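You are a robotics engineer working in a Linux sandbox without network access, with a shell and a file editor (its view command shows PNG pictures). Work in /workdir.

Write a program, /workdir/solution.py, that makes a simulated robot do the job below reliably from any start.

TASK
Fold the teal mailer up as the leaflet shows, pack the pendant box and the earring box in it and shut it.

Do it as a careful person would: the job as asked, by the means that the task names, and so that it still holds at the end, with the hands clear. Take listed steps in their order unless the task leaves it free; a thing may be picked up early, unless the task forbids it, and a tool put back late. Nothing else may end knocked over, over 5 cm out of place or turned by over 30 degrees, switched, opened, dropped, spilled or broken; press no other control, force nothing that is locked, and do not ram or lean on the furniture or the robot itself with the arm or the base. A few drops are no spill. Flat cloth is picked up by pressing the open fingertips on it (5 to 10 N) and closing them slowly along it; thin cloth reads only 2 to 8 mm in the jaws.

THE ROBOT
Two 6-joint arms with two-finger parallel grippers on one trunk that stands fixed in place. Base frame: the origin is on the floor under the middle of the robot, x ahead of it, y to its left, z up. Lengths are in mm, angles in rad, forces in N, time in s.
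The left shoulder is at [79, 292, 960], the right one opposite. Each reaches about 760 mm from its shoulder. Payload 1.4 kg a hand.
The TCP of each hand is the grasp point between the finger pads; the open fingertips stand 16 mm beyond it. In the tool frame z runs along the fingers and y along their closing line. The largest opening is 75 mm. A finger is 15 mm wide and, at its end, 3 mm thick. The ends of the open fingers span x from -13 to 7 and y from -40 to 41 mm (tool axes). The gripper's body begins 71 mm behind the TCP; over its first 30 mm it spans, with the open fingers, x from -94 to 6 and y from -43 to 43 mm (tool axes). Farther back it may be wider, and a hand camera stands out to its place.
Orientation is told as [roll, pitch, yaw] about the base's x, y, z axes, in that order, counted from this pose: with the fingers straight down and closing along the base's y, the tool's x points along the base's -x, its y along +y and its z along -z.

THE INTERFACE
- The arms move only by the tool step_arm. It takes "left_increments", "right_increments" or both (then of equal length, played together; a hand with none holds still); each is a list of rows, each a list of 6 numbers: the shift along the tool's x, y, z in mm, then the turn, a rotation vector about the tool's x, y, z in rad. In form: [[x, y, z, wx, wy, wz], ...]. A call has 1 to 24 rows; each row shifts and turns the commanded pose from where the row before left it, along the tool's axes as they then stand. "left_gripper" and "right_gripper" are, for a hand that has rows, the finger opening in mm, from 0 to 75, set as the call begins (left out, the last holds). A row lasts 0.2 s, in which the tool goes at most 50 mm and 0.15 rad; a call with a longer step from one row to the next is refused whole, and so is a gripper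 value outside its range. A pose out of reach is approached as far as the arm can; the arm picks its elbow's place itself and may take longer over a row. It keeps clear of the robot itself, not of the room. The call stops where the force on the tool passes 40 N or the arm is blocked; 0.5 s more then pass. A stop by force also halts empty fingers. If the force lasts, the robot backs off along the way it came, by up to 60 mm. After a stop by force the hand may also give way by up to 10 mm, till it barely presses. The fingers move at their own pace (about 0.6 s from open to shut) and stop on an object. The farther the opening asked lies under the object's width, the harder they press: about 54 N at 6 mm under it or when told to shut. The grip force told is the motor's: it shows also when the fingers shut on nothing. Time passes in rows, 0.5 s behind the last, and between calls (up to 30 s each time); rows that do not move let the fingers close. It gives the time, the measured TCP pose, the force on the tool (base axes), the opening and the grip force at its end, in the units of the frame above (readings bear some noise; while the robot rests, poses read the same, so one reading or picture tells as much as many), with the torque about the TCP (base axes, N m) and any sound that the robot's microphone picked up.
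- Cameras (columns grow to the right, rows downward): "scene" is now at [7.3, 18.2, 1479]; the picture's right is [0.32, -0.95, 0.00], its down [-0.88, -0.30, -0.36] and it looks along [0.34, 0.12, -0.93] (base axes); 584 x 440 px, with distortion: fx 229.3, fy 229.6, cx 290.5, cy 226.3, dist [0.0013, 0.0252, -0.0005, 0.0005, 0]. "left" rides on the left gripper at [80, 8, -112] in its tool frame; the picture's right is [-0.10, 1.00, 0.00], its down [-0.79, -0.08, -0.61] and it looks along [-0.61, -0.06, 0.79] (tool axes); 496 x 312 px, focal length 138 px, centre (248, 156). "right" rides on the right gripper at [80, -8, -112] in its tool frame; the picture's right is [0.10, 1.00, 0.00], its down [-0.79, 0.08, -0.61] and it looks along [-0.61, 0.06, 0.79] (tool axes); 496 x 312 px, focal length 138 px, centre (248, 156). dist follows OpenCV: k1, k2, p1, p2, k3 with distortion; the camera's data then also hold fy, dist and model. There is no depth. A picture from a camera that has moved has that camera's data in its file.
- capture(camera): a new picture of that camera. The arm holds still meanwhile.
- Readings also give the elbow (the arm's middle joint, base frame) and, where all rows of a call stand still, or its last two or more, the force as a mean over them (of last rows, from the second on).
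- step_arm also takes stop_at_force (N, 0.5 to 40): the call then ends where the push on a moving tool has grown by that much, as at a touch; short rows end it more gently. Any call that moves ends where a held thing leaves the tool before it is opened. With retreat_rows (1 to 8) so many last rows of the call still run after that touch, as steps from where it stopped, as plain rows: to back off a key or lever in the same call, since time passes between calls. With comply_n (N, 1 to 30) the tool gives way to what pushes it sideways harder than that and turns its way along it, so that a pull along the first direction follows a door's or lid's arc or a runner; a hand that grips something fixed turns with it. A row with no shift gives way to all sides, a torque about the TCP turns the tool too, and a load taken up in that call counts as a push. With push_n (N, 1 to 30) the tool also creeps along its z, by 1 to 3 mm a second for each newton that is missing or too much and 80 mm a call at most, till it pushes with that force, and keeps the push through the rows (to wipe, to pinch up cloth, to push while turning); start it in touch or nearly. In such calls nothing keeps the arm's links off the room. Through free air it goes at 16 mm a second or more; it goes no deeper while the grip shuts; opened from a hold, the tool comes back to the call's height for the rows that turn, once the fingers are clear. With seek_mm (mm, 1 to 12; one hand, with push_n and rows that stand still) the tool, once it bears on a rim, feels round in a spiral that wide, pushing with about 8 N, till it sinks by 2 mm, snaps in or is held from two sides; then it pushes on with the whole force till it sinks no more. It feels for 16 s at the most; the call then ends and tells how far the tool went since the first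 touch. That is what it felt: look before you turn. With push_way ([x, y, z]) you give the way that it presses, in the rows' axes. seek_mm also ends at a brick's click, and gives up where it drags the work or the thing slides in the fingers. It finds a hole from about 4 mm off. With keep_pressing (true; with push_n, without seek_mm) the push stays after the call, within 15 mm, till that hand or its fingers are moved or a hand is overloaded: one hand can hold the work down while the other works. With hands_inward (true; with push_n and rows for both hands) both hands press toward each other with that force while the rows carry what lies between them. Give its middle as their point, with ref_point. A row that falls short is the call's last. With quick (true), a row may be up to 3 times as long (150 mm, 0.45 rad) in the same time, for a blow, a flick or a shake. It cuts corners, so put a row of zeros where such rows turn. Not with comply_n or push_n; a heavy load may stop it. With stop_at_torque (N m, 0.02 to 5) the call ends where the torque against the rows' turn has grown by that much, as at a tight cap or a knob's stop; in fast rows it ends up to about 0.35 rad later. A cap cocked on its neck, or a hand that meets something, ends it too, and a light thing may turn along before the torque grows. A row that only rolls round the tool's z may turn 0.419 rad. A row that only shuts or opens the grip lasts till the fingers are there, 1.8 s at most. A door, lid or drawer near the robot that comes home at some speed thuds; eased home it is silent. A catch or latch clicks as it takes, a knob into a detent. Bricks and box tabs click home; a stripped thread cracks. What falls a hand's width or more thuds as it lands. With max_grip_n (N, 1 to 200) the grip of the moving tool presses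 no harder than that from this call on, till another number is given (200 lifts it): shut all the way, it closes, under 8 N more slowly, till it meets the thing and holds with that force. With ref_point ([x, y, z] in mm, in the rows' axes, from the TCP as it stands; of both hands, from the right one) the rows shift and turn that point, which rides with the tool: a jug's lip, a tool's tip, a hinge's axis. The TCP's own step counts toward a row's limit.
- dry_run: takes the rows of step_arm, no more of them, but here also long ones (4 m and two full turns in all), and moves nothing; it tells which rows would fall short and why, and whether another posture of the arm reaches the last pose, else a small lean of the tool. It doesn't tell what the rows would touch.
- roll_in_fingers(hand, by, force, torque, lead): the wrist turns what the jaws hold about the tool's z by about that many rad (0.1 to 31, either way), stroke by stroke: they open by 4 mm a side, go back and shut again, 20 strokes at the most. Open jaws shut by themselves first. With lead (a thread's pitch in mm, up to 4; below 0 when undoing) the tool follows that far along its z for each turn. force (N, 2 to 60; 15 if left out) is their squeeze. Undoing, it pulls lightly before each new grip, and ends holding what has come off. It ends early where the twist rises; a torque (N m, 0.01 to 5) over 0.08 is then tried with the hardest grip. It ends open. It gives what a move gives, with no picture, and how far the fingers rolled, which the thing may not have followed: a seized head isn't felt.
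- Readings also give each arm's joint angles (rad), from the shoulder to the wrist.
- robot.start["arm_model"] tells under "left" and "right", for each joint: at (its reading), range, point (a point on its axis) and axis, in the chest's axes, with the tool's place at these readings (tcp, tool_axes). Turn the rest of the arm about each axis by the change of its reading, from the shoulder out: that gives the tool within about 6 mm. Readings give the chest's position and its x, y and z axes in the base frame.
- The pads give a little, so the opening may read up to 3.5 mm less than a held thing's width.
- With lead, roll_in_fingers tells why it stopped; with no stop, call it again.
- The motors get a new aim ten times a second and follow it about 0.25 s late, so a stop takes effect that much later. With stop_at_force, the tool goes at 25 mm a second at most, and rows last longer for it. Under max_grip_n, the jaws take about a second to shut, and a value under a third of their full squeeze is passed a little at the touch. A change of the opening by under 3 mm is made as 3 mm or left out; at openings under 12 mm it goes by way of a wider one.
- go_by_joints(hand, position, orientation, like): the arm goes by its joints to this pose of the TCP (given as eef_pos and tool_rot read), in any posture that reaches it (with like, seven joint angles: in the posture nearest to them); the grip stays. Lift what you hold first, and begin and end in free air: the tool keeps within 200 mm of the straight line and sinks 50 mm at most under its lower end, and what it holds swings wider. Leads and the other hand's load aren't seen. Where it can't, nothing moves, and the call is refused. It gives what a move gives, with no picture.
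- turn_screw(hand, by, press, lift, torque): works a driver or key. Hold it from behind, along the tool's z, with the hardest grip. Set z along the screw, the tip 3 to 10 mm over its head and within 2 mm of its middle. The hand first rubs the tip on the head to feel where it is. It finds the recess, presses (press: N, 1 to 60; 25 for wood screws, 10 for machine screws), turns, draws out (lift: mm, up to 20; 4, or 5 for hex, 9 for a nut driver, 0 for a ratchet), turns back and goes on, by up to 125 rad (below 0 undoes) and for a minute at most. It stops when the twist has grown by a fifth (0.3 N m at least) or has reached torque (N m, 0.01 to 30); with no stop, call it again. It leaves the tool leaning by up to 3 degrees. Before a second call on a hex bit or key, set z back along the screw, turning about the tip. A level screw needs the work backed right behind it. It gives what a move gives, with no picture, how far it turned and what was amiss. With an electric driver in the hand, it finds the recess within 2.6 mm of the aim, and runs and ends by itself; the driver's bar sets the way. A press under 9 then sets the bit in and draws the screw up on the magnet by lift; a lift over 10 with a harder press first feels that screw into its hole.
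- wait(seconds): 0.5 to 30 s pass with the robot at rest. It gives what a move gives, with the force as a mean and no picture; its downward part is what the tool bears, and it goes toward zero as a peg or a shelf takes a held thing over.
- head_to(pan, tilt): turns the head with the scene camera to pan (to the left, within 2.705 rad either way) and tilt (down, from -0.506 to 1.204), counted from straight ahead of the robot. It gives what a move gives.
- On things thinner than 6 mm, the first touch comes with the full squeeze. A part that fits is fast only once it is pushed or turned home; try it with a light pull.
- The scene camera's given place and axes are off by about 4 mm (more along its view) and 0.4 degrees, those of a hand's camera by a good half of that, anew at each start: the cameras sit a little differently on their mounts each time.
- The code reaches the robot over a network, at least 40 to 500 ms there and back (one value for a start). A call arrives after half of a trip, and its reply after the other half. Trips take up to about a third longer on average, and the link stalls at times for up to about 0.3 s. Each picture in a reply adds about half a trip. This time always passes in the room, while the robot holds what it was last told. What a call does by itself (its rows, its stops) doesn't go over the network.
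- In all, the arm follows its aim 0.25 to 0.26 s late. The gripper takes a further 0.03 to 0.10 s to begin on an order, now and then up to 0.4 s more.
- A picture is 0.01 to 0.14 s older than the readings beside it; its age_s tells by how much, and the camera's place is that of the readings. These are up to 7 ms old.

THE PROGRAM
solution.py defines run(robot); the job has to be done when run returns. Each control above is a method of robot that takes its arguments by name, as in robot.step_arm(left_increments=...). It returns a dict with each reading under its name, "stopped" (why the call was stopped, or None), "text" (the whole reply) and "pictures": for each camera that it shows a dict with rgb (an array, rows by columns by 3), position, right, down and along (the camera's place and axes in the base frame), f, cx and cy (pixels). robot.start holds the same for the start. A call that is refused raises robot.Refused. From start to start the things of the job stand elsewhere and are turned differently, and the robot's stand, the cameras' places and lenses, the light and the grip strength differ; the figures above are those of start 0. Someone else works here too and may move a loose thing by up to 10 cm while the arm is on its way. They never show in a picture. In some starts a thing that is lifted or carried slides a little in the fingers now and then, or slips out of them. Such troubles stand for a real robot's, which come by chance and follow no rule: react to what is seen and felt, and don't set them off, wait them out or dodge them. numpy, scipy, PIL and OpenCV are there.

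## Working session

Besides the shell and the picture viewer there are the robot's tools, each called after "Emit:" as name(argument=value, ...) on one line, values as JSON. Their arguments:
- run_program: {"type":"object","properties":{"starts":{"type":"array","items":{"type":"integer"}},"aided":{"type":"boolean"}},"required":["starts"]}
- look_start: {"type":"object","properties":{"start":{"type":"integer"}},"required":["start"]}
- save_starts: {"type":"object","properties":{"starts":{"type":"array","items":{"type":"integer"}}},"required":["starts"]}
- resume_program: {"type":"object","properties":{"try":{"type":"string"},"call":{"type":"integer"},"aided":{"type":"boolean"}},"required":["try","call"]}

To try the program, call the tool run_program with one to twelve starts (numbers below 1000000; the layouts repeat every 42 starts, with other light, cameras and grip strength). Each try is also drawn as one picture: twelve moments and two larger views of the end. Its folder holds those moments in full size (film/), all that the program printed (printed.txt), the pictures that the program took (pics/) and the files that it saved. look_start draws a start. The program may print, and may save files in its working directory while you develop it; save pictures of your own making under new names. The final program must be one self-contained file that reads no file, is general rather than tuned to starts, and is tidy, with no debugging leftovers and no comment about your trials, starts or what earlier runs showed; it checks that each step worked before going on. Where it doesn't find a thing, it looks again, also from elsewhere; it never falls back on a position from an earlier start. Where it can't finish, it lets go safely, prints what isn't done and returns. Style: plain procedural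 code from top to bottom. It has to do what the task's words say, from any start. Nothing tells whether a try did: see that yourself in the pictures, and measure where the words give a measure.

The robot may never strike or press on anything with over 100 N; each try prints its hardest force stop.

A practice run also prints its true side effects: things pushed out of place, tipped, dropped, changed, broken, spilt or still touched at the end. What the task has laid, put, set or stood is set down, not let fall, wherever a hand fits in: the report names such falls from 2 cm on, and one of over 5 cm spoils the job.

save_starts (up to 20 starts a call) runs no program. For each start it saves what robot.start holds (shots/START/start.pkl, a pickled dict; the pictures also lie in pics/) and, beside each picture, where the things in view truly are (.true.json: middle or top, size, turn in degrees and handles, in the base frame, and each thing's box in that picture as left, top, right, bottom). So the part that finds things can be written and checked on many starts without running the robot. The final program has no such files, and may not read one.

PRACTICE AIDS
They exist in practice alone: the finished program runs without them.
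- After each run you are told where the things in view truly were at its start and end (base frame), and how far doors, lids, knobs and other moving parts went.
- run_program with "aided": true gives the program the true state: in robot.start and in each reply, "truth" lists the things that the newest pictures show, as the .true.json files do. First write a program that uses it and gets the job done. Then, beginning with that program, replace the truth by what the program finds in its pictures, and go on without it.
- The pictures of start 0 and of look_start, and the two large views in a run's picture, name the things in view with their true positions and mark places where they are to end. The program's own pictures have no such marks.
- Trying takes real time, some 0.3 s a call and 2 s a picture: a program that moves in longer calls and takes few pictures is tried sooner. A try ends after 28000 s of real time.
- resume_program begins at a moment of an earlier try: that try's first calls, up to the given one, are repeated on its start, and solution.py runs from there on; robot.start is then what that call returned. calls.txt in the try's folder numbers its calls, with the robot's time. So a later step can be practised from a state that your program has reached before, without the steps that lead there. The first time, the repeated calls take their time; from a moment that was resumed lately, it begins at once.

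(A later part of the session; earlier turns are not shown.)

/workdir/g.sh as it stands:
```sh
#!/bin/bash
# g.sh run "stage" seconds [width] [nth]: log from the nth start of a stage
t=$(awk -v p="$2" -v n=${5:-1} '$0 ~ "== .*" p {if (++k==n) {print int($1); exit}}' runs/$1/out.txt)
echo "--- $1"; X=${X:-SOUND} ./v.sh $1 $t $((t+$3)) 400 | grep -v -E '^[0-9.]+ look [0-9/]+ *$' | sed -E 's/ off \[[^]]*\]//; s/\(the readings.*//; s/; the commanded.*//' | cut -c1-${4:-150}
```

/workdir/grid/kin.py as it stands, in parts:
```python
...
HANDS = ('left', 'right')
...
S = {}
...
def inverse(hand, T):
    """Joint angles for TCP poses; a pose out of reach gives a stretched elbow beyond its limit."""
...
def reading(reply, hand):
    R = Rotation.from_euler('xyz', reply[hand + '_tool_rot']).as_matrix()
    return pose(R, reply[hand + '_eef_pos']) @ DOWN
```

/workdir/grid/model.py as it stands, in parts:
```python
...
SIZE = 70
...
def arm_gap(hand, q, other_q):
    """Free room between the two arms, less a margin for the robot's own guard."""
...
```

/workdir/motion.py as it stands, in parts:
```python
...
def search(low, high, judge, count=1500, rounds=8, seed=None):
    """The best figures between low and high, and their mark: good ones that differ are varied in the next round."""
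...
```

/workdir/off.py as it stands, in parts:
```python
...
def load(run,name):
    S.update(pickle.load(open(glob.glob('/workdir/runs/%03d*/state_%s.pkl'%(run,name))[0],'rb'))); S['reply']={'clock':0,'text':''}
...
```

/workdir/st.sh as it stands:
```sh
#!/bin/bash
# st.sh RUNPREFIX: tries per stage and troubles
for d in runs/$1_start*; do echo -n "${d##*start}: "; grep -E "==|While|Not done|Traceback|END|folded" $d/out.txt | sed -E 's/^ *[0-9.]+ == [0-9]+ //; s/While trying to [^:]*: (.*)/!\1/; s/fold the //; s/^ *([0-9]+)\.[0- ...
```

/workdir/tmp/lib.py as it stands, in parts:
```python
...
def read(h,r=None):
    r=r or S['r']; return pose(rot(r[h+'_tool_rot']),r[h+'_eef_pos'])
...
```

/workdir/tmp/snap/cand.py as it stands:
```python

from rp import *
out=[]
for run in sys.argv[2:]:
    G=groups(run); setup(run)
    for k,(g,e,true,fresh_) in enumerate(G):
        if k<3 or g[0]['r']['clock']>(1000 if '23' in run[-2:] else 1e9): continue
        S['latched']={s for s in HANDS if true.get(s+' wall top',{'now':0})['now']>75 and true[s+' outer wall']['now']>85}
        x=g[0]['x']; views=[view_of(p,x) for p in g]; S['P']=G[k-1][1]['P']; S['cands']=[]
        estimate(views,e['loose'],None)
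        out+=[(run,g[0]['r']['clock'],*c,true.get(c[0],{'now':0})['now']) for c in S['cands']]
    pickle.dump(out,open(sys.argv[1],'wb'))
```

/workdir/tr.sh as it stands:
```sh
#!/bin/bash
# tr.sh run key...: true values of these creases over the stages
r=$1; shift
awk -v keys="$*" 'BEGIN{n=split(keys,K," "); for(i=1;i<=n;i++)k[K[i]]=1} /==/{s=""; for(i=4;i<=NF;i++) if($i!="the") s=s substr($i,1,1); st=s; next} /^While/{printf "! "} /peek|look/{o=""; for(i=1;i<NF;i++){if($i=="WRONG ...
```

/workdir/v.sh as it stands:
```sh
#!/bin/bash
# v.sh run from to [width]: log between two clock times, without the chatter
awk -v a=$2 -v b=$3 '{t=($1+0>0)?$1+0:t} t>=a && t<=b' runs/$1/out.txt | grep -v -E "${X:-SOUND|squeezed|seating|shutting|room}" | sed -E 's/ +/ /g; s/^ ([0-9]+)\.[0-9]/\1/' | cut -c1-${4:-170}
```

```bash
cd /workdir; export OMP_NUM_THREADS=1 OPENBLAS_NUM_THREADS=1; ps aux | grep cand.py | head -3; python3 -c "
import pickle
r=pickle.load(open('tmp/snap/c1.pkl','rb')); print(len(r), sorted({x[0] for x in r}))
for x in r:
    if not x[3] and x[7]>3: print(x[0][-7:], '%.0f'%x[1], x[2], 'bef %.0f aft %.0f sg %.1f mg %.1f nv %d true %.0f'%tuple(x[4:]), 'GOOD' if abs(x[5]-x[9])<abs(x[4]-x[9]) else 'BAD')
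" | head -70; grep -n "cands" -B3 -A3 tmp/snap/vision.py | head -30
```

```text
agent    18523  0.0  0.0   4320  2648 ?        S    09:35   0:00 grep cand.py
33 ['083_start14']
start14 498 front wall bef 91 aft 81 sg 20.3 mg 52.9 nv 3 true 91 BAD
start14 498 tuck flap bef 1 aft -25 sg 6.3 mg 7.9 nv 3 true 0 BAD
start14 508 left back ear bef 1 aft -24 sg 6.9 mg 10.1 nv 2 true -25 GOOD
start14 508 left lid wing bef 18 aft 38 sg 2.4 mg 6.0 nv 2 true 13 BAD
start14 521 left lid wing bef 38 aft 1 sg 4.4 mg 11.5 nv 3 true 13 GOOD
start14 521 right lid wing bef 0 aft -11 sg 4.8 mg 19.2 nv 3 true 0 BAD
start14 846 tuck flap bef -16 aft -1 sg 3.7 mg 23.3 nv 2 true 0 GOOD
start14 860 tuck flap bef -2 aft -33 sg 5.3 mg 13.5 nv 3 true 0 BAD
start14 912 tuck flap bef -32 aft -5 sg 7.6 mg 27.5 nv 2 true 0 GOOD
start14 951 back wall bef 89 aft 69 sg 54.7 mg 163.1 nv 3 true 66 GOOD
start14 951 left lid wing bef 5 aft 42 sg 7.8 mg 22.1 nv 3 true 46 GOOD
start14 1084 right inner wall bef 14 aft 4 sg 2.0 mg 12.0 nv 3 true 12 BAD
start14 1240 tuck flap bef 1 aft 32 sg 3.4 mg 5.0 nv 2 true 0 BAD
start14 1278 left outer wall bef 90 aft 44 sg 15.9 mg 27.7 nv 3 true 51 GOOD
start14 1278 left inner wall bef 100 aft 33 sg 4.1 mg 14.2 nv 3 true 72 BAD
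start14 1331 tuck flap bef 34 aft 4 sg 15.0 mg 56.1 nv 3 true 0 GOOD
start14 1331 left outer wall bef 90 aft 55 sg 6.2 mg 21.4 nv 3 true 51 GOOD
start14 1331 left inner wall bef 99 aft 28 sg 6.3 mg 10.0 nv 3 true 72 BAD
start14 1426 back wall bef 87 aft 77 sg 26.7 mg 137.4 nv 3 true 79 GOOD
start14 1426 left outer wall bef 90 aft 50 sg 13.1 mg 14.8 nv 3 true 51 GOOD
start14 1426 left inner wall bef 99 aft 31 sg 7.5 mg 13.5 nv 3 true 72 BAD
start14 1476 tuck flap bef 2 aft 34 sg 4.2 mg 8.9 nv 2 true 0 BAD
start14 1493 left inner wall bef 58 aft 44 sg 4.3 mg 8.6 nv 3 true 72 BAD
start14 1509 tuck flap bef 35 aft 7 sg 19.4 mg 36.6 nv 3 true -0 GOOD
332-            if np.abs(found - best[0]).max() > 6 and gain > 0.5 + doubt / 2:
333-                wide = widened(names, 8)
334-                tried_ = fit(views, np.r_[found[:22], x[22:]], wide)
335:                S['cands'].append((name, name in loose, best[0][SLOT[name]], tried_[0][SLOT[name]], gain, merit(views, tried_) - merit(views, best), len(views)))
336:                result = tried_ if S['cands'][-1][5] > doubt else best
337-                best, P = result, P if result is best else wide
338-    S['x'], S['P'], S['seen'], S['matched'] = best
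339-    S['x'][3:19] = [settled(name, S['x']) or angle(name) for name in NAMES[1:]]
```

```bash
cd /workdir; cat off.py; cat tmp/e.py
```

```text
"offline planning: from off import *; load(run, name) or fresh(start)"
import os; os.environ['FAKE']='1'
import ops, dev, pickle, glob, builtins, util
from dev import *
import motion, model, vision, pack, things, main
def load(run,name):
    S.update(pickle.load(open(glob.glob('/workdir/runs/%03d*/state_%s.pkl'%(run,name))[0],'rb'))); S['reply']={'clock':0,'text':''}
def fresh(n=15,things=True):
    class R: start=util.start(n)
    R.start['truth']=list(util.truth(n).values()); begin(R); m=S['true']['teal mailer']; S['x'][:3]=*m['centre'][:2],m['yaw']; true_things()
    if not things: S['things']={}; S['edge']=np.array([1,0,0.])
for m in (ops,motion,vision,pack,things,main): m.debug=lambda *a: None; m.described=described
def seta(**k):
    for n,v in k.items():
        n={short(m):m for m in NAMES[1:]}.get(n,n); S['x'][SLOT[n]]=v
def why(hand,path,shapes,opening=0,touching=.3):
    q=joints_for(hand,path); c,r,b=body(hand,q,opening); slack=np.maximum(0,16-.3*b)*touching-r
    d=card_distance(panels(np.atleast_2d(shapes)),c)+slack
    k=np.unravel_index(d.argmin(),d.shape)
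    lim=np.minimum(q-LOW,HIGH-q); j=np.unravel_index(lim.argmin(),lim.shape)
    return 'table %.0f card %.0f(%s step %d ball %d h%.0f) plate %.0f joint%d %.0f(step %d) '%((c[...,2]-TABLE+slack).min(),d.min(),short(NAMES[k[1]]),k[0],k[2],b[k[2]],(plate_distance(c)-r-12)[...,4:].min(),j[1],lim.min(),j[0])+' '.join('%s %.0f'%(n,(box_distance(c,*t)+slack).min()) for n,t in S['things'].items() if n in('board','leaflet'))
class E:
    def __init__(s,f): s.f='/workdir/'+f; s.s=open(s.f).read()
    def rep(s,a,b):
        assert s.s.count(a)>=1, a
        s.s=s.s.replace(a,b,1); return s
    def cut(s,a,b,new=''):
        i=s.s.index(a); j=s.s.index(b,i) if b else len(s.s)
        s.s=s.s[:i]+new+s.s[j:]; return s
    def save(s): open(s.f,'w').write(s.s)
```

```bash
cd /workdir; sleep 4; ./tr.sh 083_start43 bw fw | cut -c1-900; ./g.sh 083_start47 "fold the back wall" 75 170 2
```

```text
[ffw] fw=7 fw=15 fw^147 fw=86 [fbw] bw^94 bw=44 bw^88 bw=80 [flbe] bw=66 bw^61 [flfe] fw^76 [frbe] bw^66 [rlw] bw^92 bw=80 ! bw^93 bw=80 fw^93 fw=86 bw^78 bw^84 ! bw=79 bw^93 bw=79 bw^77 bw^79 bw^76 bw^78 bw^76 bw^78 bw^76 bw^77 bw^81 ! bw=74 [thc] fw=85 bw=74 
--- 083_start47
388 == 228 fold the back wall
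388 plan left lid work 11 pin 5
408 pin right (52 5 -5|y90 l38>-90) [-1.1, -2.3, 24.6] dz -7.1 roll -0.1
415 push left (-98 164 5|y94 l61>-175) (-78 137 75|y65 l73>157) (-78 45 114|y53 l48>147)
426 got (-99 161 3|y93 l61>-176)(-78 141 66|y63 l71>157)(-78 52 112|y52 l48>150) [6.0, 6.9, 4.8]
 peek bw 91 l 6 llw 18 row 2
432 look 95/158 bw 44 l 1 
432 == 252 fold the back wall
432 plan left lid work 2 pin 4
447 look 140/174 at 400,78,742,-62 t0 
456 stopped: stopped in row 2 (right hand): the force on the tool passed its limit at 44 N 
While trying to fold the back wall: a hand met something.
459 look 150/209 at 399,76,744,-62 t2 
```

```bash
cd /workdir; ./st.sh 083 420; ./g.sh 083_start17 "roll the left wall" 170 130 1 | tail -42
```

```text
14: fmab sb*2 riw liw llw fw*2 bw*2 fllw !left_hand_misse st*2 lbe lfe rbe rfe rlw*3 fllw !hands_cannot_sl fllw !hands_cannot_sl fllw rlw*3 !a_hand_met_some rlw*2 !a_hand_met_some rlw NOTDONE thc END1515
17: fmab sb*2 riw*2 liw llw fw*3 bw !right_hand_miss bw*2 fllw st*2 lbe lfe rbe rfe rlw*4 !a_hand_met_some rlw*4 !a_hand_met_some rlw*2 !a_hand_met_some NOTDONE thc END1341
23: fmab sb riw liw llw fw*3 !a_hand_met_some fw bw !right_hand_miss bw !right_hand_miss bw*2 fllw st*2 lbe lfe*2 rbe*2 rfe rlw*2 !no_free_way_for rlw !hands_cannot_sl rlw fllw !hands_cannot_sl fllw !hands_cannot_sl fllw !hands_cannot_sl*2 rlw fllw !hands_cannot_sl fllw !hands_cannot_sl fllw !hands_cannot_sl*2 rlw fllw !hands_cannot_sl fllw !hands_cannot_sl fllw !hands_cannot_sl*2 rlw NOTDONE thc END1512
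32: fmab sb*2 riw liw llw*2 fw*3 bw !right_hand_miss bw !right_hand_miss bw !a_hand_met_some bw*2 !hands_cannot_ge bw fllw st*3 lbe lfe rbe rfe rlw*2 rrw*2 fb pb*2 NOTDONE thc END1515
42: fmab sb !a_hand_met_some !a_pose_was_out_*10 NOTDONE !a_pose_was_out_*4 END203
43: fmab sb*2 riw liw llw fw*3 bw*2 fllw st*2 lbe lfe rbe rfe rlw*2 !no_free_way_for rlw*2 !a_hand_met_some rlw*6 !a_hand_met_some NOTDONE thc END1365
47: fmab sb*2 riw liw llw fw*2 bw !a_hand_met_some bw*2 !a_hand_met_some bw !right_hand_miss bw !right_hand_miss bw fllw st*2 lbe lfe rbe rfe rlw*2 rrw*2 fb pb*2 tf llw rlw sl Tmifpas thc END1481
53: fmab sb*2 riw liw llw fw*3 bw !right_hand_miss bw*2 fllw st*2 lbe lfe !hands_cannot_ge lfe rbe rfe rlw*2 rrw*2 !mailer_has_been rrw !mailer_has_been rrw*2 fb pb*3 llw rlw sl NOTDONE thc END1582
69: fmab sb !a_pose_was_out_*2 sb riw liw llw fw*3 bw*2 fllw st*2 lbe lfe rbe*2 rfe rlw*3 !a_hand_met_some rlw*2 !a_hand_met_some rlw fllw !hands_cannot_sl fllw !hands_cannot_ge fllw !hands_cannot_ge rlw fllw rlw !a_hand_met_some rlw NOTDONE thc END1523
71: fmab sb*2 riw liw llw*2 fw*2 bw*2 fllw st*2 lbe lfe rbe !hands_cannot_ge rbe rfe rlw*2 rrw*2 fb pb*5 tf llw rlw sl Tmifpas thc END1494
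8: fmab sb !a_hand_met_some*4 riw liw llw fw*3 bw !right_hand_miss bw*2 fllw st*2 lbe*2 lfe rbe rfe rlw*2 rrw*2 fb pb*5 tf llw rlw sl Tmifpas thc END1398
81: fmab sb*2 riw liw llw fw*3 bw*2 fllw st*2 lbe lfe rbe rfe rlw*4 !a_hand_met_some rlw*6 NOTDONE thc END1404
--- 083_start17
734 look 236/266 fw 81 rfe 84 WRONG rfe 89(84)
734 == 462 roll the left wall
740 look 349/385 WRONG rfe 89(84)
740 plan left left outer wall work 9 pin 14
754 look 254/270 WRONG rfe 89(84)
761 pin right (36 -6 -1|y117 l11>-65) [-0.5, 0.3, 21.9] dz -4.4 roll -0.2
768 look 185/196 WRONG rfe 89(84)
768 push left (-177 1 6|y100 l63>-151) (-149 1 44|y90 l47>-146) (-98 1 53|y43 l38>-162)
779 got (-179 -2 4|y100 l62>-151)(-146 3 48|y89 l49>-146)(-98 2 54|y43 l39>-161) [-2.5, 3.0, 0.9]
 peek lfe 90 lbe 90 low 90 liw 18
784 look 291/349 lfe 84 lbe 80 low 46 WRONG rfe 89(84)
784 == 495 roll the left wall
784 plan left back wall work -14 pin 14
784 plan left back wall work -2 pin 14
784 plan left back wall work -6 pin 14
784 plan left back wall work -11 pin 14
784 plan left back wall work 1 pin 14
784 plan left back wall work 8 pin 14
784 slide [408. 41.4 -68. ] [416.6 42.2 -78. ] 0.0 14.7 6.8
820 pin right (140 16 -1|y21 l0>123) [-1.3, 0.5, 12.7] dz -3.6 roll -0.5
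827 look 224/266 WRONG lfe 91(84)
834 pin left (-42 -6 3|y92 l10>-83) [0.3, 1.4, 9.7] dz -1.0 roll 0.8
835 look 275/340 at 422,40,741,-85 t0 WRONG lfe 91(84)
838 look 266/323 low 44 at 415,39,741,-77 t0 WRONG lfe 91(84)
840 look 270/314 at 413,38,741,-72 t0 WRONG lfe 91(84)
848 plan left back wall work 8 pin 14
857 look 227/270 rwt -0 WRONG lfe 91(84)
864 pin right (133 -15 -1|y7 l4>142) [-2.0, -1.0, 22.4] dz -3.1 roll -1.9
871 look 214/254 WRONG lwt 5(1)
871 push left (-48 72 41|y91 l60>152) (-48 67 43|y97 l60>155) (-48 55 46|y94 l64>154)
878 got (-48 73 40|y91 l60>152)(-50 65 42|y97 l60>155)(-48 59 45|y94 l63>155) [-1.9, -0.7, 1.2]
 peek bw 90 lbe 86
882 look 278/332 bw 85 lbe 80 WRONG lwt 6(1)
882 plan left left inner wall work -8, same pin
890 look 209/251 WRONG lwt 6(1)
890 bite left [ 0.8 19.6 0.9 -0.9 32. ]
 peek lfe 102 lbe 103 low 92 lwt 19 liw 40 at 413,38,743,-72 t1
 peek bw 82 lfe 90 lbe 90 low 90 lwt 72 liw 88 at 413,39,741,-72 t0
```

```bash
cd /workdir; for s in 14 17 47 69 71 81 8; do echo -n "$s: "; ./tr.sh 083_start$s bw fw l| cut -c1-260; done; cat tmp/stamp.py | head -40
```

```text
14: [ffw] fw=14 fw^160 fw=92 [fbw] bw^97 l^6 bw=46 l=1 bw^153 l^-5 bw=90 l=0 ! [fllw] fw=80 bw=86 [flbe] bw^78 [frbe] bw=76 [rlw] fw=78 bw=74 bw^93 bw=91 fw^93 bw^68 ! ! [fllw] fw=88 bw=71 fw=82 bw=73 l^2 l=-1 bw^93 bw=91 bw^88 [rlw] fw^87 fw^90 bw^84 bw^81 ! l=-5
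17: [ffw] fw=16 fw=24 fw^161 fw=94 ! [fbw] bw^98 l^6 bw=47 l=1 fw^90 bw^147 l^-2 bw=85 [fllw] fw=86 bw^84 l^1 l=-1 [flbe] bw=81 bw^75 [flfe] fw^80 [frbe] bw=73 bw^70 [frfe] fw^83 fw=81 [rlw] bw^90 bw=85 bw^82 bw^86 ! l=-6 bw=84 bw^77 bw^93 bw=84 fw^82 bw^81 bw^77 
47: [ffw] fw=18 fw^148 fw=87 ! [fbw] bw^91 l^6 bw=44 l=1 ! ! bw=42 ! bw^146 l^5 bw=85 l=1 [fllw] fw=80 l=-1 [stwr] bw=80 bw=78 [flbe] bw^72 [flfe] fw^74 [frbe] bw^73 bw=70 [frfe] fw^72 [rlw] bw^93 bw=85 fw^91 fw=87 bw^83 bw=88 [rrw] fw=88 [ftf] bw^86 l^-12 bw=89 l
69: ! ! [ffw] fw=14 fw=24 fw^157 fw=91 [fbw] bw^95 l^6 bw=45 l=1 bw^149 l^-1 bw=87 [fllw] fw=79 l^3 l=1 [flbe] bw=80 bw^74 [flfe] fw^77 fw=75 [frbe] bw^56 bw=58 bw=60 [frfe] fw^78 [rlw] bw^93 bw=80 fw^93 fw=91 bw^77 bw^78 l=-2 bw^82 ! bw=79 l=-8 bw^91 bw=79 fw^89 
71: [ffw] fw=16 fw^159 fw=92 [fbw] bw^95 l^6 bw=46 l=1 bw^150 l^-2 bw=88 l=-0 [fllw] fw=80 [flbe] bw=81 bw=78 bw^72 [flfe] fw^74 ! [frbe] bw^70 bw=68 [frfe] fw^78 fw=76 [rlw] fw=74 bw=65 bw^91 bw=88 fw^93 fw^91 bw^85 [rrw] bw=88 [ftf] fw^89 bw^86 l^-8 bw=89 l=-1 [
81: [ffw] fw=5 fw=18 fw^158 fw=91 [fbw] bw^94 l^6 bw=44 l=1 bw=42 fw^85 bw^149 l^-2 bw=86 l=-0 [fllw] fw=82 [flbe] fw=83 bw=75 [flfe] bw=73 fw^80 [frbe] bw^71 [frfe] fw^77 [rlw] fw=81 fw=78 fw=75 bw^93 bw=86 fw^93 fw^91 bw^83 bw^79 bw^86 l^-9 ! bw=83 l=-7 bw^76 bw
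8: ! ! ! ! [ffw] fw=5 fw=18 fw^154 fw=90 ! [fbw] fw=88 bw^96 l^6 bw=46 l=1 bw^148 l^-1 bw=86 [fllw] fw=79 l^2 l=-1 [flbe] bw=82 bw^80 bw^71 [flfe] fw^78 [frbe] bw^65 [rlw] bw^93 bw=86 fw^93 fw=90 bw^85 fw^89 [rrw] bw=88 [ftf] l^-5 l=-1 [fllw] l^-5 l=-1 [frlw] l^-
import sys; sys.path.insert(0,'/workdir')
from off import *
for s in (14,17,43,69,81,47,71,8,53,32,23):
    L=pickle.load(open(f'/workdir/runs/083_start{s}/log.pkl','rb')); done=set()
    for e in L:
        if e['tag']!='pic' or not e['truth']: continue
        v={x['name'][12:]:x.get('now') for x in e['truth'] if x['name'].startswith('teal mailer ')}
        for w,h in (('front wall','right'),('back wall','left')):
            if v.get(w,0)>125 and (w,round(e['r']['clock'])) not in done:
                done.add((w,round(e['r']['clock'])))
                S['x']=e['x'].copy(); S['x'][SLOT[w]]=v[w]; T=tip_pose(h,e['q'][h]); F=panel(w); loc=inv(F)@T
                f=np.array(e['r'][h+'_force'])@F[:3,:3]
                print(s,w[0],'%.0f'%v[w],'tip',loc[:3,3],'axis',loc[:3,2].round(2)*10,'F',f,'ears',[round(v.get(k+w[:-4]+'ear',99)) for k in('left ','right ')])
```

```bash
cd /workdir; export OMP_NUM_THREADS=1 OPENBLAS_NUM_THREADS=1; python3 tmp/stamp.py 2>&1 | cut -c1-150
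```

```text
14 f 160 tip [59.8 54.2  1.7] axis [-2.4 -6.9  6.8] F [ -3.4  -5.3 -13.2] ears [-72, -72]
14 b 153 tip [72.3 60.8  4.1] axis [-4.3 -4.7  7.7] F [  0.6  -3.4 -18.6] ears [-44, -44]
17 f 161 tip [58.4 33.1  1.5] axis [-2.4 -7.8  5.7] F [  1.7  -3.3 -16.1] ears [-78, -78]
17 b 147 tip [47.4 45.   0.6] axis [ 1.6 -8.4  5.1] F [  2.5  -7.  -20. ] ears [-23, -23]
43 f 147 tip [35.7 52.3 -1.3] axis [-3.8 -5.8  7.2] F [ -0.1  -2.9 -19.1] ears [-27, -27]
69 f 157 tip [48.9 57.1  1.7] axis [-0.9 -2.4  9.7] F [  1.9  -3.5 -16.3] ears [-66, -61]
69 b 149 tip [60.8 56.6  1.2] axis [-2.  -8.2  5.3] F [  2.3  -3.5 -16.4] ears [-29, -29]
81 f 158 tip [56.9 57.4 -1.7] axis [-0.8 -5.7  8.2] F [  0.1  -5.3 -10.8] ears [-69, -69]
81 b 149 tip [60.3 59.3  1.3] axis [ 4.1 -5.1  7.5] F [  4.9  -1.2 -16.3] ears [-29, -29]
47 f 148 tip [55.  57.9  1.4] axis [-4.1 -5.8  7.1] F [  3.4  -0.3 -28.6] ears [-30, -24]
47 b 146 tip [64.1 64.9  5.1] axis [-0.9 -9.   4.3] F [  4.   -2.3 -20.4] ears [-21, -24]
71 f 159 tip [49.9 52.4 -1.4] axis [-2.3 -6.5  7.2] F [ -3.3  -3.2 -15.8] ears [-70, -70]
71 b 150 tip [58.7 64.3  3.3] axis [-0.  -6.4  7.7] F [  1.4  -0.4 -17.8] ears [-30, -30]
8 f 154 tip [44.3 53.7 -0.7] axis [-1.3 -6.7  7.3] F [ -0.7  -5.8 -14.8] ears [-52, -52]
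8 b 148 tip [59.8 57.   2.1] axis [-1.8 -7.8  6. ] F [  0.3  -6.6 -15.2] ears [-27, -27]
53 f 160 tip [42.2 50.1 -1.7] axis [ 1.7 -6.2  7.7] F [  0.5  -2.3 -17.4] ears [-74, -74]
53 b 149 tip [65.8 70.7  4.4] axis [ 0.2 -3.8  9.3] F [  5.3  -2.6 -15.9] ears [-30, -30]
32 f 143 tip [43.3 58.6  0.8] axis [-4.3 -5.9  6.8] F [  7.8   1.9 -26.6] ears [-18, -12]
32 b 150 tip [59.6 47.4  1.6] axis [-0.1 -5.9  8.1] F [  3.8  -1.5 -16.3] ears [-33, -33]
23 f 148 tip [45.8 48.6  4.8] axis [ 3.1 -3.5  8.9] F [  7.   -1.  -13.3] ears [-30, -30]
23 b 149 tip [73.8 54.1  6.7] axis [-3.2 -5.8  7.5] F [  5.3  -6.  -12.5] ears [-28, -28]
```

```bash
cd /workdir; ./g.sh 083_start47 "roll the right wall" 135 150 1 | head -40;  ./g.sh 083_start53 "roll the right wall" 175 150 1 | grep -E "pin|plan|at [0-9]|While|==" | head -40
```

```text
--- 083_start47
1085.1 look 219/267 bw 88 liw 100 
1085.1 == 595 roll the right wall
1094.6 plan right right outer wall work 6 pin 14
1115.4 pin left (-97 -2 62|y-180 l1>32) [-3.4, -0.2, 18.6] dz -4.0 roll 0.7
1122.2 look 79/106 fw 88 lwt 93 liw 86 at 393,74,743,-86 t1 WRONG lwt 81(93) liw 99(86) riw 19(14)
1122.2 push right (177 -0 6|y80 l59>-25) (148 -0 45|y83 l55>-10) (98 -0 54|y58 l51>-48)
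1133.4 got (179 -2 4|y80 l58>-25)(146 4 49|y84 l56>-11)(97 -6 50|y59 l50>-47) [1.2, -1.1, -2.1]
 peek rfe 90 row 90
1139.0 look 142/214 rfe 86 row 46 at 393,74,745,-86 t2 WRONG lwt 81(95) liw 99(85) row 51(46)
1139.0 == 628 roll the right wall
1139.0 plan right right inner wall work -46, same pin
1139.0 plan right right inner wall work -5 pin 13
1155.4 look 83/120 lwt 95 at 393,74,741,-86 t0 WRONG lwt 81(95) liw 99(85) row 51(46)
1162.8 pin left (-103 -12 58|y1 l19>168) [-4.9, 2.6, 22.4] dz -7.1 roll -3.1
1166.5 look 89/126 WRONG lwt 81(94) liw 99(85)
1166.5 bite right [ 0.2 22.1 -0.2 1.2 37.9]
 peek rfe 90 rbe 90 row 90 rwt 20 riw 36
 peek rwt 94 riw 68
1183.8 squeezed 8.8 19.1 (89 -1 15|y90 l22>-89) [-2.7, -1.7, 1.9]
 peek rwt 71 riw 109
1187.0 seating 12.3 18.4 (89 -4 12|y90 l22>-107) [-3.6, -7.8, 14.5]
 peek rwt 80 riw 100
1192.0 look 176/203 at 395,74,742,-86 t0 WRONG lwt 81(94) liw 99(85)
1192.0 == 663 find the boxes
1202.1 spot pendant box 0.6 [ 534.5 -165.6 763. ] ([535.0, -164.0, 762.0], 152.0, 0)
1208.6 spot earring box 0.5 [ 476.8 -248.8 762.9] ([475.0, -243.0, 761.0], 151.0, 0)
1208.6 == 672 pack the boxes
1208.6 grip earring box 11.7 right [ 0.8 0.4 -30.4 -0.1 0. ]
1215.5 spot earring box 0.4 [ 474.6 -245.4 760.2] ([475.0, -243.0, 761.0], 151.0, 0)
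1024.3 == 559 roll the right wall
1039.3 plan right right outer wall work 9 pin 15
1061.0 pin left (-91 1 65|y0 l2>106) [-4.9, 3.2, 8.7] dz -0.7 roll -1.4
 peek lwt 86 liw 93 rfe 90 rbe 90 row 90 riw 15 at 425,41,742,-87 t0
1083.4 == 592 roll the right wall
1083.4 plan right right inner wall work -26, same pin
1083.4 plan right right inner wall work -5 pin 14
1102.3 pin left (-108 -3 62|y1 l15>-179) [0.4, 2.6, 15.9] dz -2.8 roll 0.1
1107.2 look 17/97 lwt 90 at 425,43,766,-87 t15 WRONG lwt 81(90)
While trying to roll the right wall: the mailer has been moved.
1112.6 look 163/230 liw 89 row 43 at 427,47,741,-85 t0 WRONG lwt 81(90) liw 99(89)
1126.2 == 618 roll the right wall
1126.2 plan right right inner wall work -5 pin 13
1144.3 pin left (-101 -10 64|y1 l17>179) [0.4, 0.2, 13.2] dz -1.1 roll -0.3
1150.2 look 27/130 row 31 rwt -2 riw 10 at 427,50,763,-85 t13 WRONG lwt 81(90) row 45(31) riw 2(10)
While trying to roll the right wall: the mailer has been moved.
1155.7 look 185/236 at 428,52,741,-83 t0 WRONG lwt 81(90) liw 99(89) riw 2(10)
1163.1 == 640 roll the right wall
1166.5 plan right right outer wall work -7 pin 14
1166.5 plan right right outer wall work -3 pin 14
1166.5 plan right right outer wall work -1 pin 14
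1166.5 plan right right outer wall work -0 pin 14
1166.5 plan right right outer wall work -2 pin 14
1166.5 plan right right outer wall work -1 pin 14
1166.5 plan right right outer wall work -2 pin 14
1166.5 plan right right outer wall work -2 pin 14
1166.5 plan right right outer wall work -2 pin 14
1166.5 plan right right outer wall work -2 pin 14
1166.5 plan right right outer wall work -1 pin 14
1166.5 plan right right outer wall work 1 pin 14
1166.5 plan right right outer wall work -1 pin 14
1166.5 plan right right outer wall work -5 pin 14
1166.5 plan right right outer wall work -4 pin 14
```

```bash
cd /workdir; sed -n '/== .* slide/,$p' runs/083_start42/out.txt | cut -c1-330 | head -24; sed -n '/== .* slide/,$p' runs/083_start69/out.txt | cut -c1-330 | head -22
```

```text
  64.0 == 28 slide the blank within reach
  64.0 slide [360.8  61.9 -71.2] [273.3  83.3 -41.7] -0.6 14.1 13.4
  96.1 pin right (115 -54 2|y157 l10>152) [-1.1, -2.9, 10.0] dz -1.7 roll 0.7
 106.0 pin left (13 180 4|y-32 l12>144) [1.4, -1.1, 7.0] dz -0.6 roll -0.7
 109.1   look 235/249 at 283,89,742,-35 t0  
 114.2   look 212/229 at 353,65,742,-64 t0  
 118.0 stopped: stopped in row 9 (left hand): the force on the tool passed its limit at 41 N (the readings are from after the stop); the commanded pose is now the measured one [] [1.8, -1.7, 15.9] [1.1, 1.0, 5.0]
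While trying to slide the blank within reach: a hand met something.
 122.0   look 216/248 at 347,63,742,-63 t0  
 126.2 stopped: None ['left hand out of reach, approached as far as the arm can: row 5 (row 5: the arm would meet the other arm; short by 5.0 mm and 0.017 rad)'] [-0.5, -3.6, 33.7] [1.1, 0.6, -0.1]
While trying to slide the blank within reach: a pose was out of reach.
 129.5 stopped: None ['right hand out of reach, approached as far as the arm can: row 1 (row 1: the arm would meet the other arm; short by 12.0 mm and 0.017 rad)'] [-3.0, -2.9, 27.3] [0.5, -0.5, -0.8]
 129.5   look 220/265 at 357,60,742,-62 t0  
 133.7 stopped: None ['left hand out of reach, approached as far as the arm can: row 5 (row 5: the arm would meet the other arm; short by 10.0 mm and 0.035 rad)'] [1.6, -5.7, 31.7] [0.2, 0.7, -0.8]
While trying to slide the blank within reach: a pose was out of reach.
 137.0 stopped: None ['right hand out of reach, approached as far as the arm can: row 1 (row 1: the arm would meet the other arm; short by 12.0 mm and 0.017 rad)'] [2.3, -5.7, 23.1] [0.6, 0.6, -1.1]
 137.0   look 224/269 at 367,62,742,-62 t0  
 141.0 stopped: None ['left hand out of reach, approached as far as the arm can: row 4 (row 4: the arm would meet the other arm; short by 5.0 mm and 0.017 rad)'] [-0.9, -5.2, 27.2] [1.3, 0.3, -0.1]
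While trying to fold the right inner wall: a pose was out of reach.
 143.3 stopped: None ['left hand out of reach, approached as far as the arm can: row 8 (row 8: the arm would meet the other arm; short by 10.0 mm and 0.035 rad)'] [2.5, -5.9, 20.3] [0.4, -0.7, -1.3]
 144.1 stopped: None ['right hand out of reach, approached as far as the arm can: row 1 (row 1: the arm would meet the other arm; short by 14.0 mm and 0.017 rad)'] [2.3, -5.9, 21.0] [0.4, -0.3, -1.7]
 144.1   look 231/263 at 364,63,742,-62 t0  
 147.8 stopped: None ['left hand out of reach, approached as far as the arm can: row 3 (row 3: the arm would meet the other arm; short by 9.0 mm and 0.017 rad)'] [-0.2, -5.5, 23.1] [0.8, 0.6, -1.0]
While trying to fold the right inner wall: a pose was out of reach.
  55.9 == 28 slide the blank within reach
  55.9 slide [398.8  60.1 -68.9] [369.3 122.5 -33.2] 0.0 4.1 14.5
  73.6 pin right (54 -38 3|y82 l41>-96) [-1.5, -1.4, 12.2] dz -3.3 roll 1.2
  82.8 pin left (-15 152 2|y-58 l1>123) [-0.1, 0.9, 11.5] dz -0.2 roll 0.0
  86.2   look 188/216 at 410,113,741,-19 t0 off [ 1.7 -1.3 -0.9] 
  90.7 stopped: None ["right hand out of reach, approached as far as the arm can: row 12 (row 12: the arm would meet the robot's body; short by 3.0 mm and 0.07 rad)"] [-5.5, 6.4, 10.5] [3.4, -0.8, 15.4]
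While trying to slide the blank within reach: a pose was out of reach.
  94.7   look 206/238 at 399,85,742,-39 t0  
 104.8 stopped: None ['right hand out of reach, approached as far as the arm can: row 6 (row 6: the arm would meet the other arm; short by 6.0 mm and 0.052 rad)'] [2.2, -0.8, 0.4] [-1.7, -1.3, 0.6]
While trying to slide the blank within reach: a pose was out of reach.
 108.0   look 171/178  off [ 4.4 -1.4 -0.5] 
 116.7 == 73 slide the blank within reach
 116.7 slide [401.6  56.1 -68.2] [402.9  69.4 -53.8] 0.0 14.0 14.7
 130.1 pin right (122 -8 1|y-174 l5>169) [-1.7, -2.3, 10.4] dz -2.3 roll 1.4
 138.6 pin left (-101 84 2|y88 l1>38) [-3.2, 0.0, 9.5] dz -0.8 roll 0.8
 140.3   look 220/236 at 395,77,741,-51 t0  
 143.1   look 215/234 at 398,63,741,-67 t0  
 150.4 == 107 fold the right inner wall
 150.4 plan lever right inner wall 10.8
 173.7 lever right riw to49 level -1.1 slant 0.6 risen -2.9 [-3.1 -0.7  1.2] [73.8 16.2 65.5  7.5 63.7  0. ]
 176.2   look 66/74 riw 14 off [ 3.  -4.1  0. ] 
 176.2 == 126 fold the left inner wall
```

```bash
cd /workdir; export OMP_NUM_THREADS=1 OPENBLAS_NUM_THREADS=1; python3 - <<'E'
import re
from off import *
t=open('runs/083_start42/texts.txt').read().split('## ')[1:]
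S['opening']={'left':44,'right':44}; S['load']={}; S['x']=np.zeros(SIZE)
for b in t[44:75]:
    h=b.split('\n')[0]
    if 'capture' in h: continue
    g=lambda k: np.array(eval(re.search(k+r': (\[.*?\])',b)[1]))
    try:
        r={k:g(k) for k in('left_eef_pos','left_tool_rot','right_eef_pos','right_tool_rot','left_force')}
    except Exception: print(h[:80]); continue
    q={n:inverse(n,reading(r,n)) for n in HANDS}
    print(h[:60],'|',r['left_eef_pos'].round(),r['right_eef_pos'].round(),q['left'].round(),'gap %.0f'%arm_gap('left',q['left'],q['right']),r['left_force'][2], 'GUARD' if 'meet the other' in b else '')
E
```

```text
45 step_arm {'left_increments': 1}  | [319. 309. 767.] [391.  62. 759.] [  2.  16. 141.  11.   9.  39.] gap 46 0.8 
46 step_arm {'left_increments': 2}  | [320. 309. 761.] [391.  62. 759.] [  2.  17. 141.   9.   9.  39.] gap 48 4.2 
47 step_arm {'left_increments': 2}  | [319. 310. 760.] [391.  62. 759.] [  2.  18. 141.  10.   9.  39.] gap 49 8.6 
48 step_arm {'left_increments': 1}  | [319. 310. 760.] [391.  62. 759.] [  2.  18. 141.  11.   9.  39.] gap 50 9.3 
49 step_arm {'left_increments': 1}  | [319. 311. 761.] [391.  62. 759.] [  2.  18. 141.  11.  10.  39.] gap 50 10.2 
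50 step_arm {'left_increments': 1}  | [319. 311. 761.] [391.  62. 759.] [  2.  18. 141.  11.  10.  39.] gap 50 7.0 
51 step_arm {'left_increments': 12, 'right_increments': 12}  | [407. 207. 760.] [330. -28. 760.] [-15.  33. 115.  23.  12.  55.] gap 36 9.2 
55 step_arm {'left_increments': 15, 'right_increments': 15}  | [538.  78. 760.] [339. -60. 761.] [-25.  69.  45.  61.  13.  81.] gap 11 9.9 
59 step_arm {'left_increments': 12, 'right_increments': 12}  | [543.  75. 759.] [339. -58. 762.] [-27.  78.  29.  72.  10.  85.] gap -5 15.9 
60 step_arm {'left_increments': 8}  | [532.  88. 754.] [338. -59. 763.] [-26.  79.  27.  77.   9.  88.] gap -3 22.8 
61 step_arm {'right_increments': 5}  | [532.  88. 754.] [340. -52. 808.] [-26.  79.  27.  77.   9.  88.] gap -22 23.1 
65 go_by_joints {'hand': 'left', 'position': [531.1193107345 | [538.  86. 761.] [340. -52. 809.] [-26.  78.  28.  75.   9.  88.] gap -21 8.7 
66 step_arm {'left_gripper': 75.0, 'left_increments': 24}  | [517.  96. 751.] [340. -52. 809.] [-26.  75.  36.  75.   8.  88.] gap -22 33.7 GUARD
67 step_arm {'left_increments': 9}  | [522. 102. 752.] [340. -52. 809.] [-26.  80.  27.  80.   7.  89.] gap -21 27.5 
68 step_arm {'right_increments': 4}  | [522. 103. 752.] [340. -52. 809.] [-26.  80.  27.  80.   7.  89.] gap -21 27.3 GUARD
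72 go_by_joints {'hand': 'left', 'position': [520.6046011347 | [526. 101. 762.] [339. -52. 810.] [-26.  77.  30.  78.   6.  89.] gap -21 13.6 
73 step_arm {'left_gripper': 75.0, 'left_increments': 24}  | [519. 105. 751.] [339. -52. 810.] [-26.  76.  34.  76.   5.  89.] gap -23 31.7 GUARD
74 step_arm {'left_increments': 9}  | [533. 104. 757.] [339. -52. 810.] [-26.  79.  27.  79.   3.  91.] gap -24 23.1 
75 step_arm {'right_increments': 4}  | [533. 104. 757.] [339. -52. 810.] [-26.  79.  28.  78.   3.  91.] gap -24 23.1 GUARD
```

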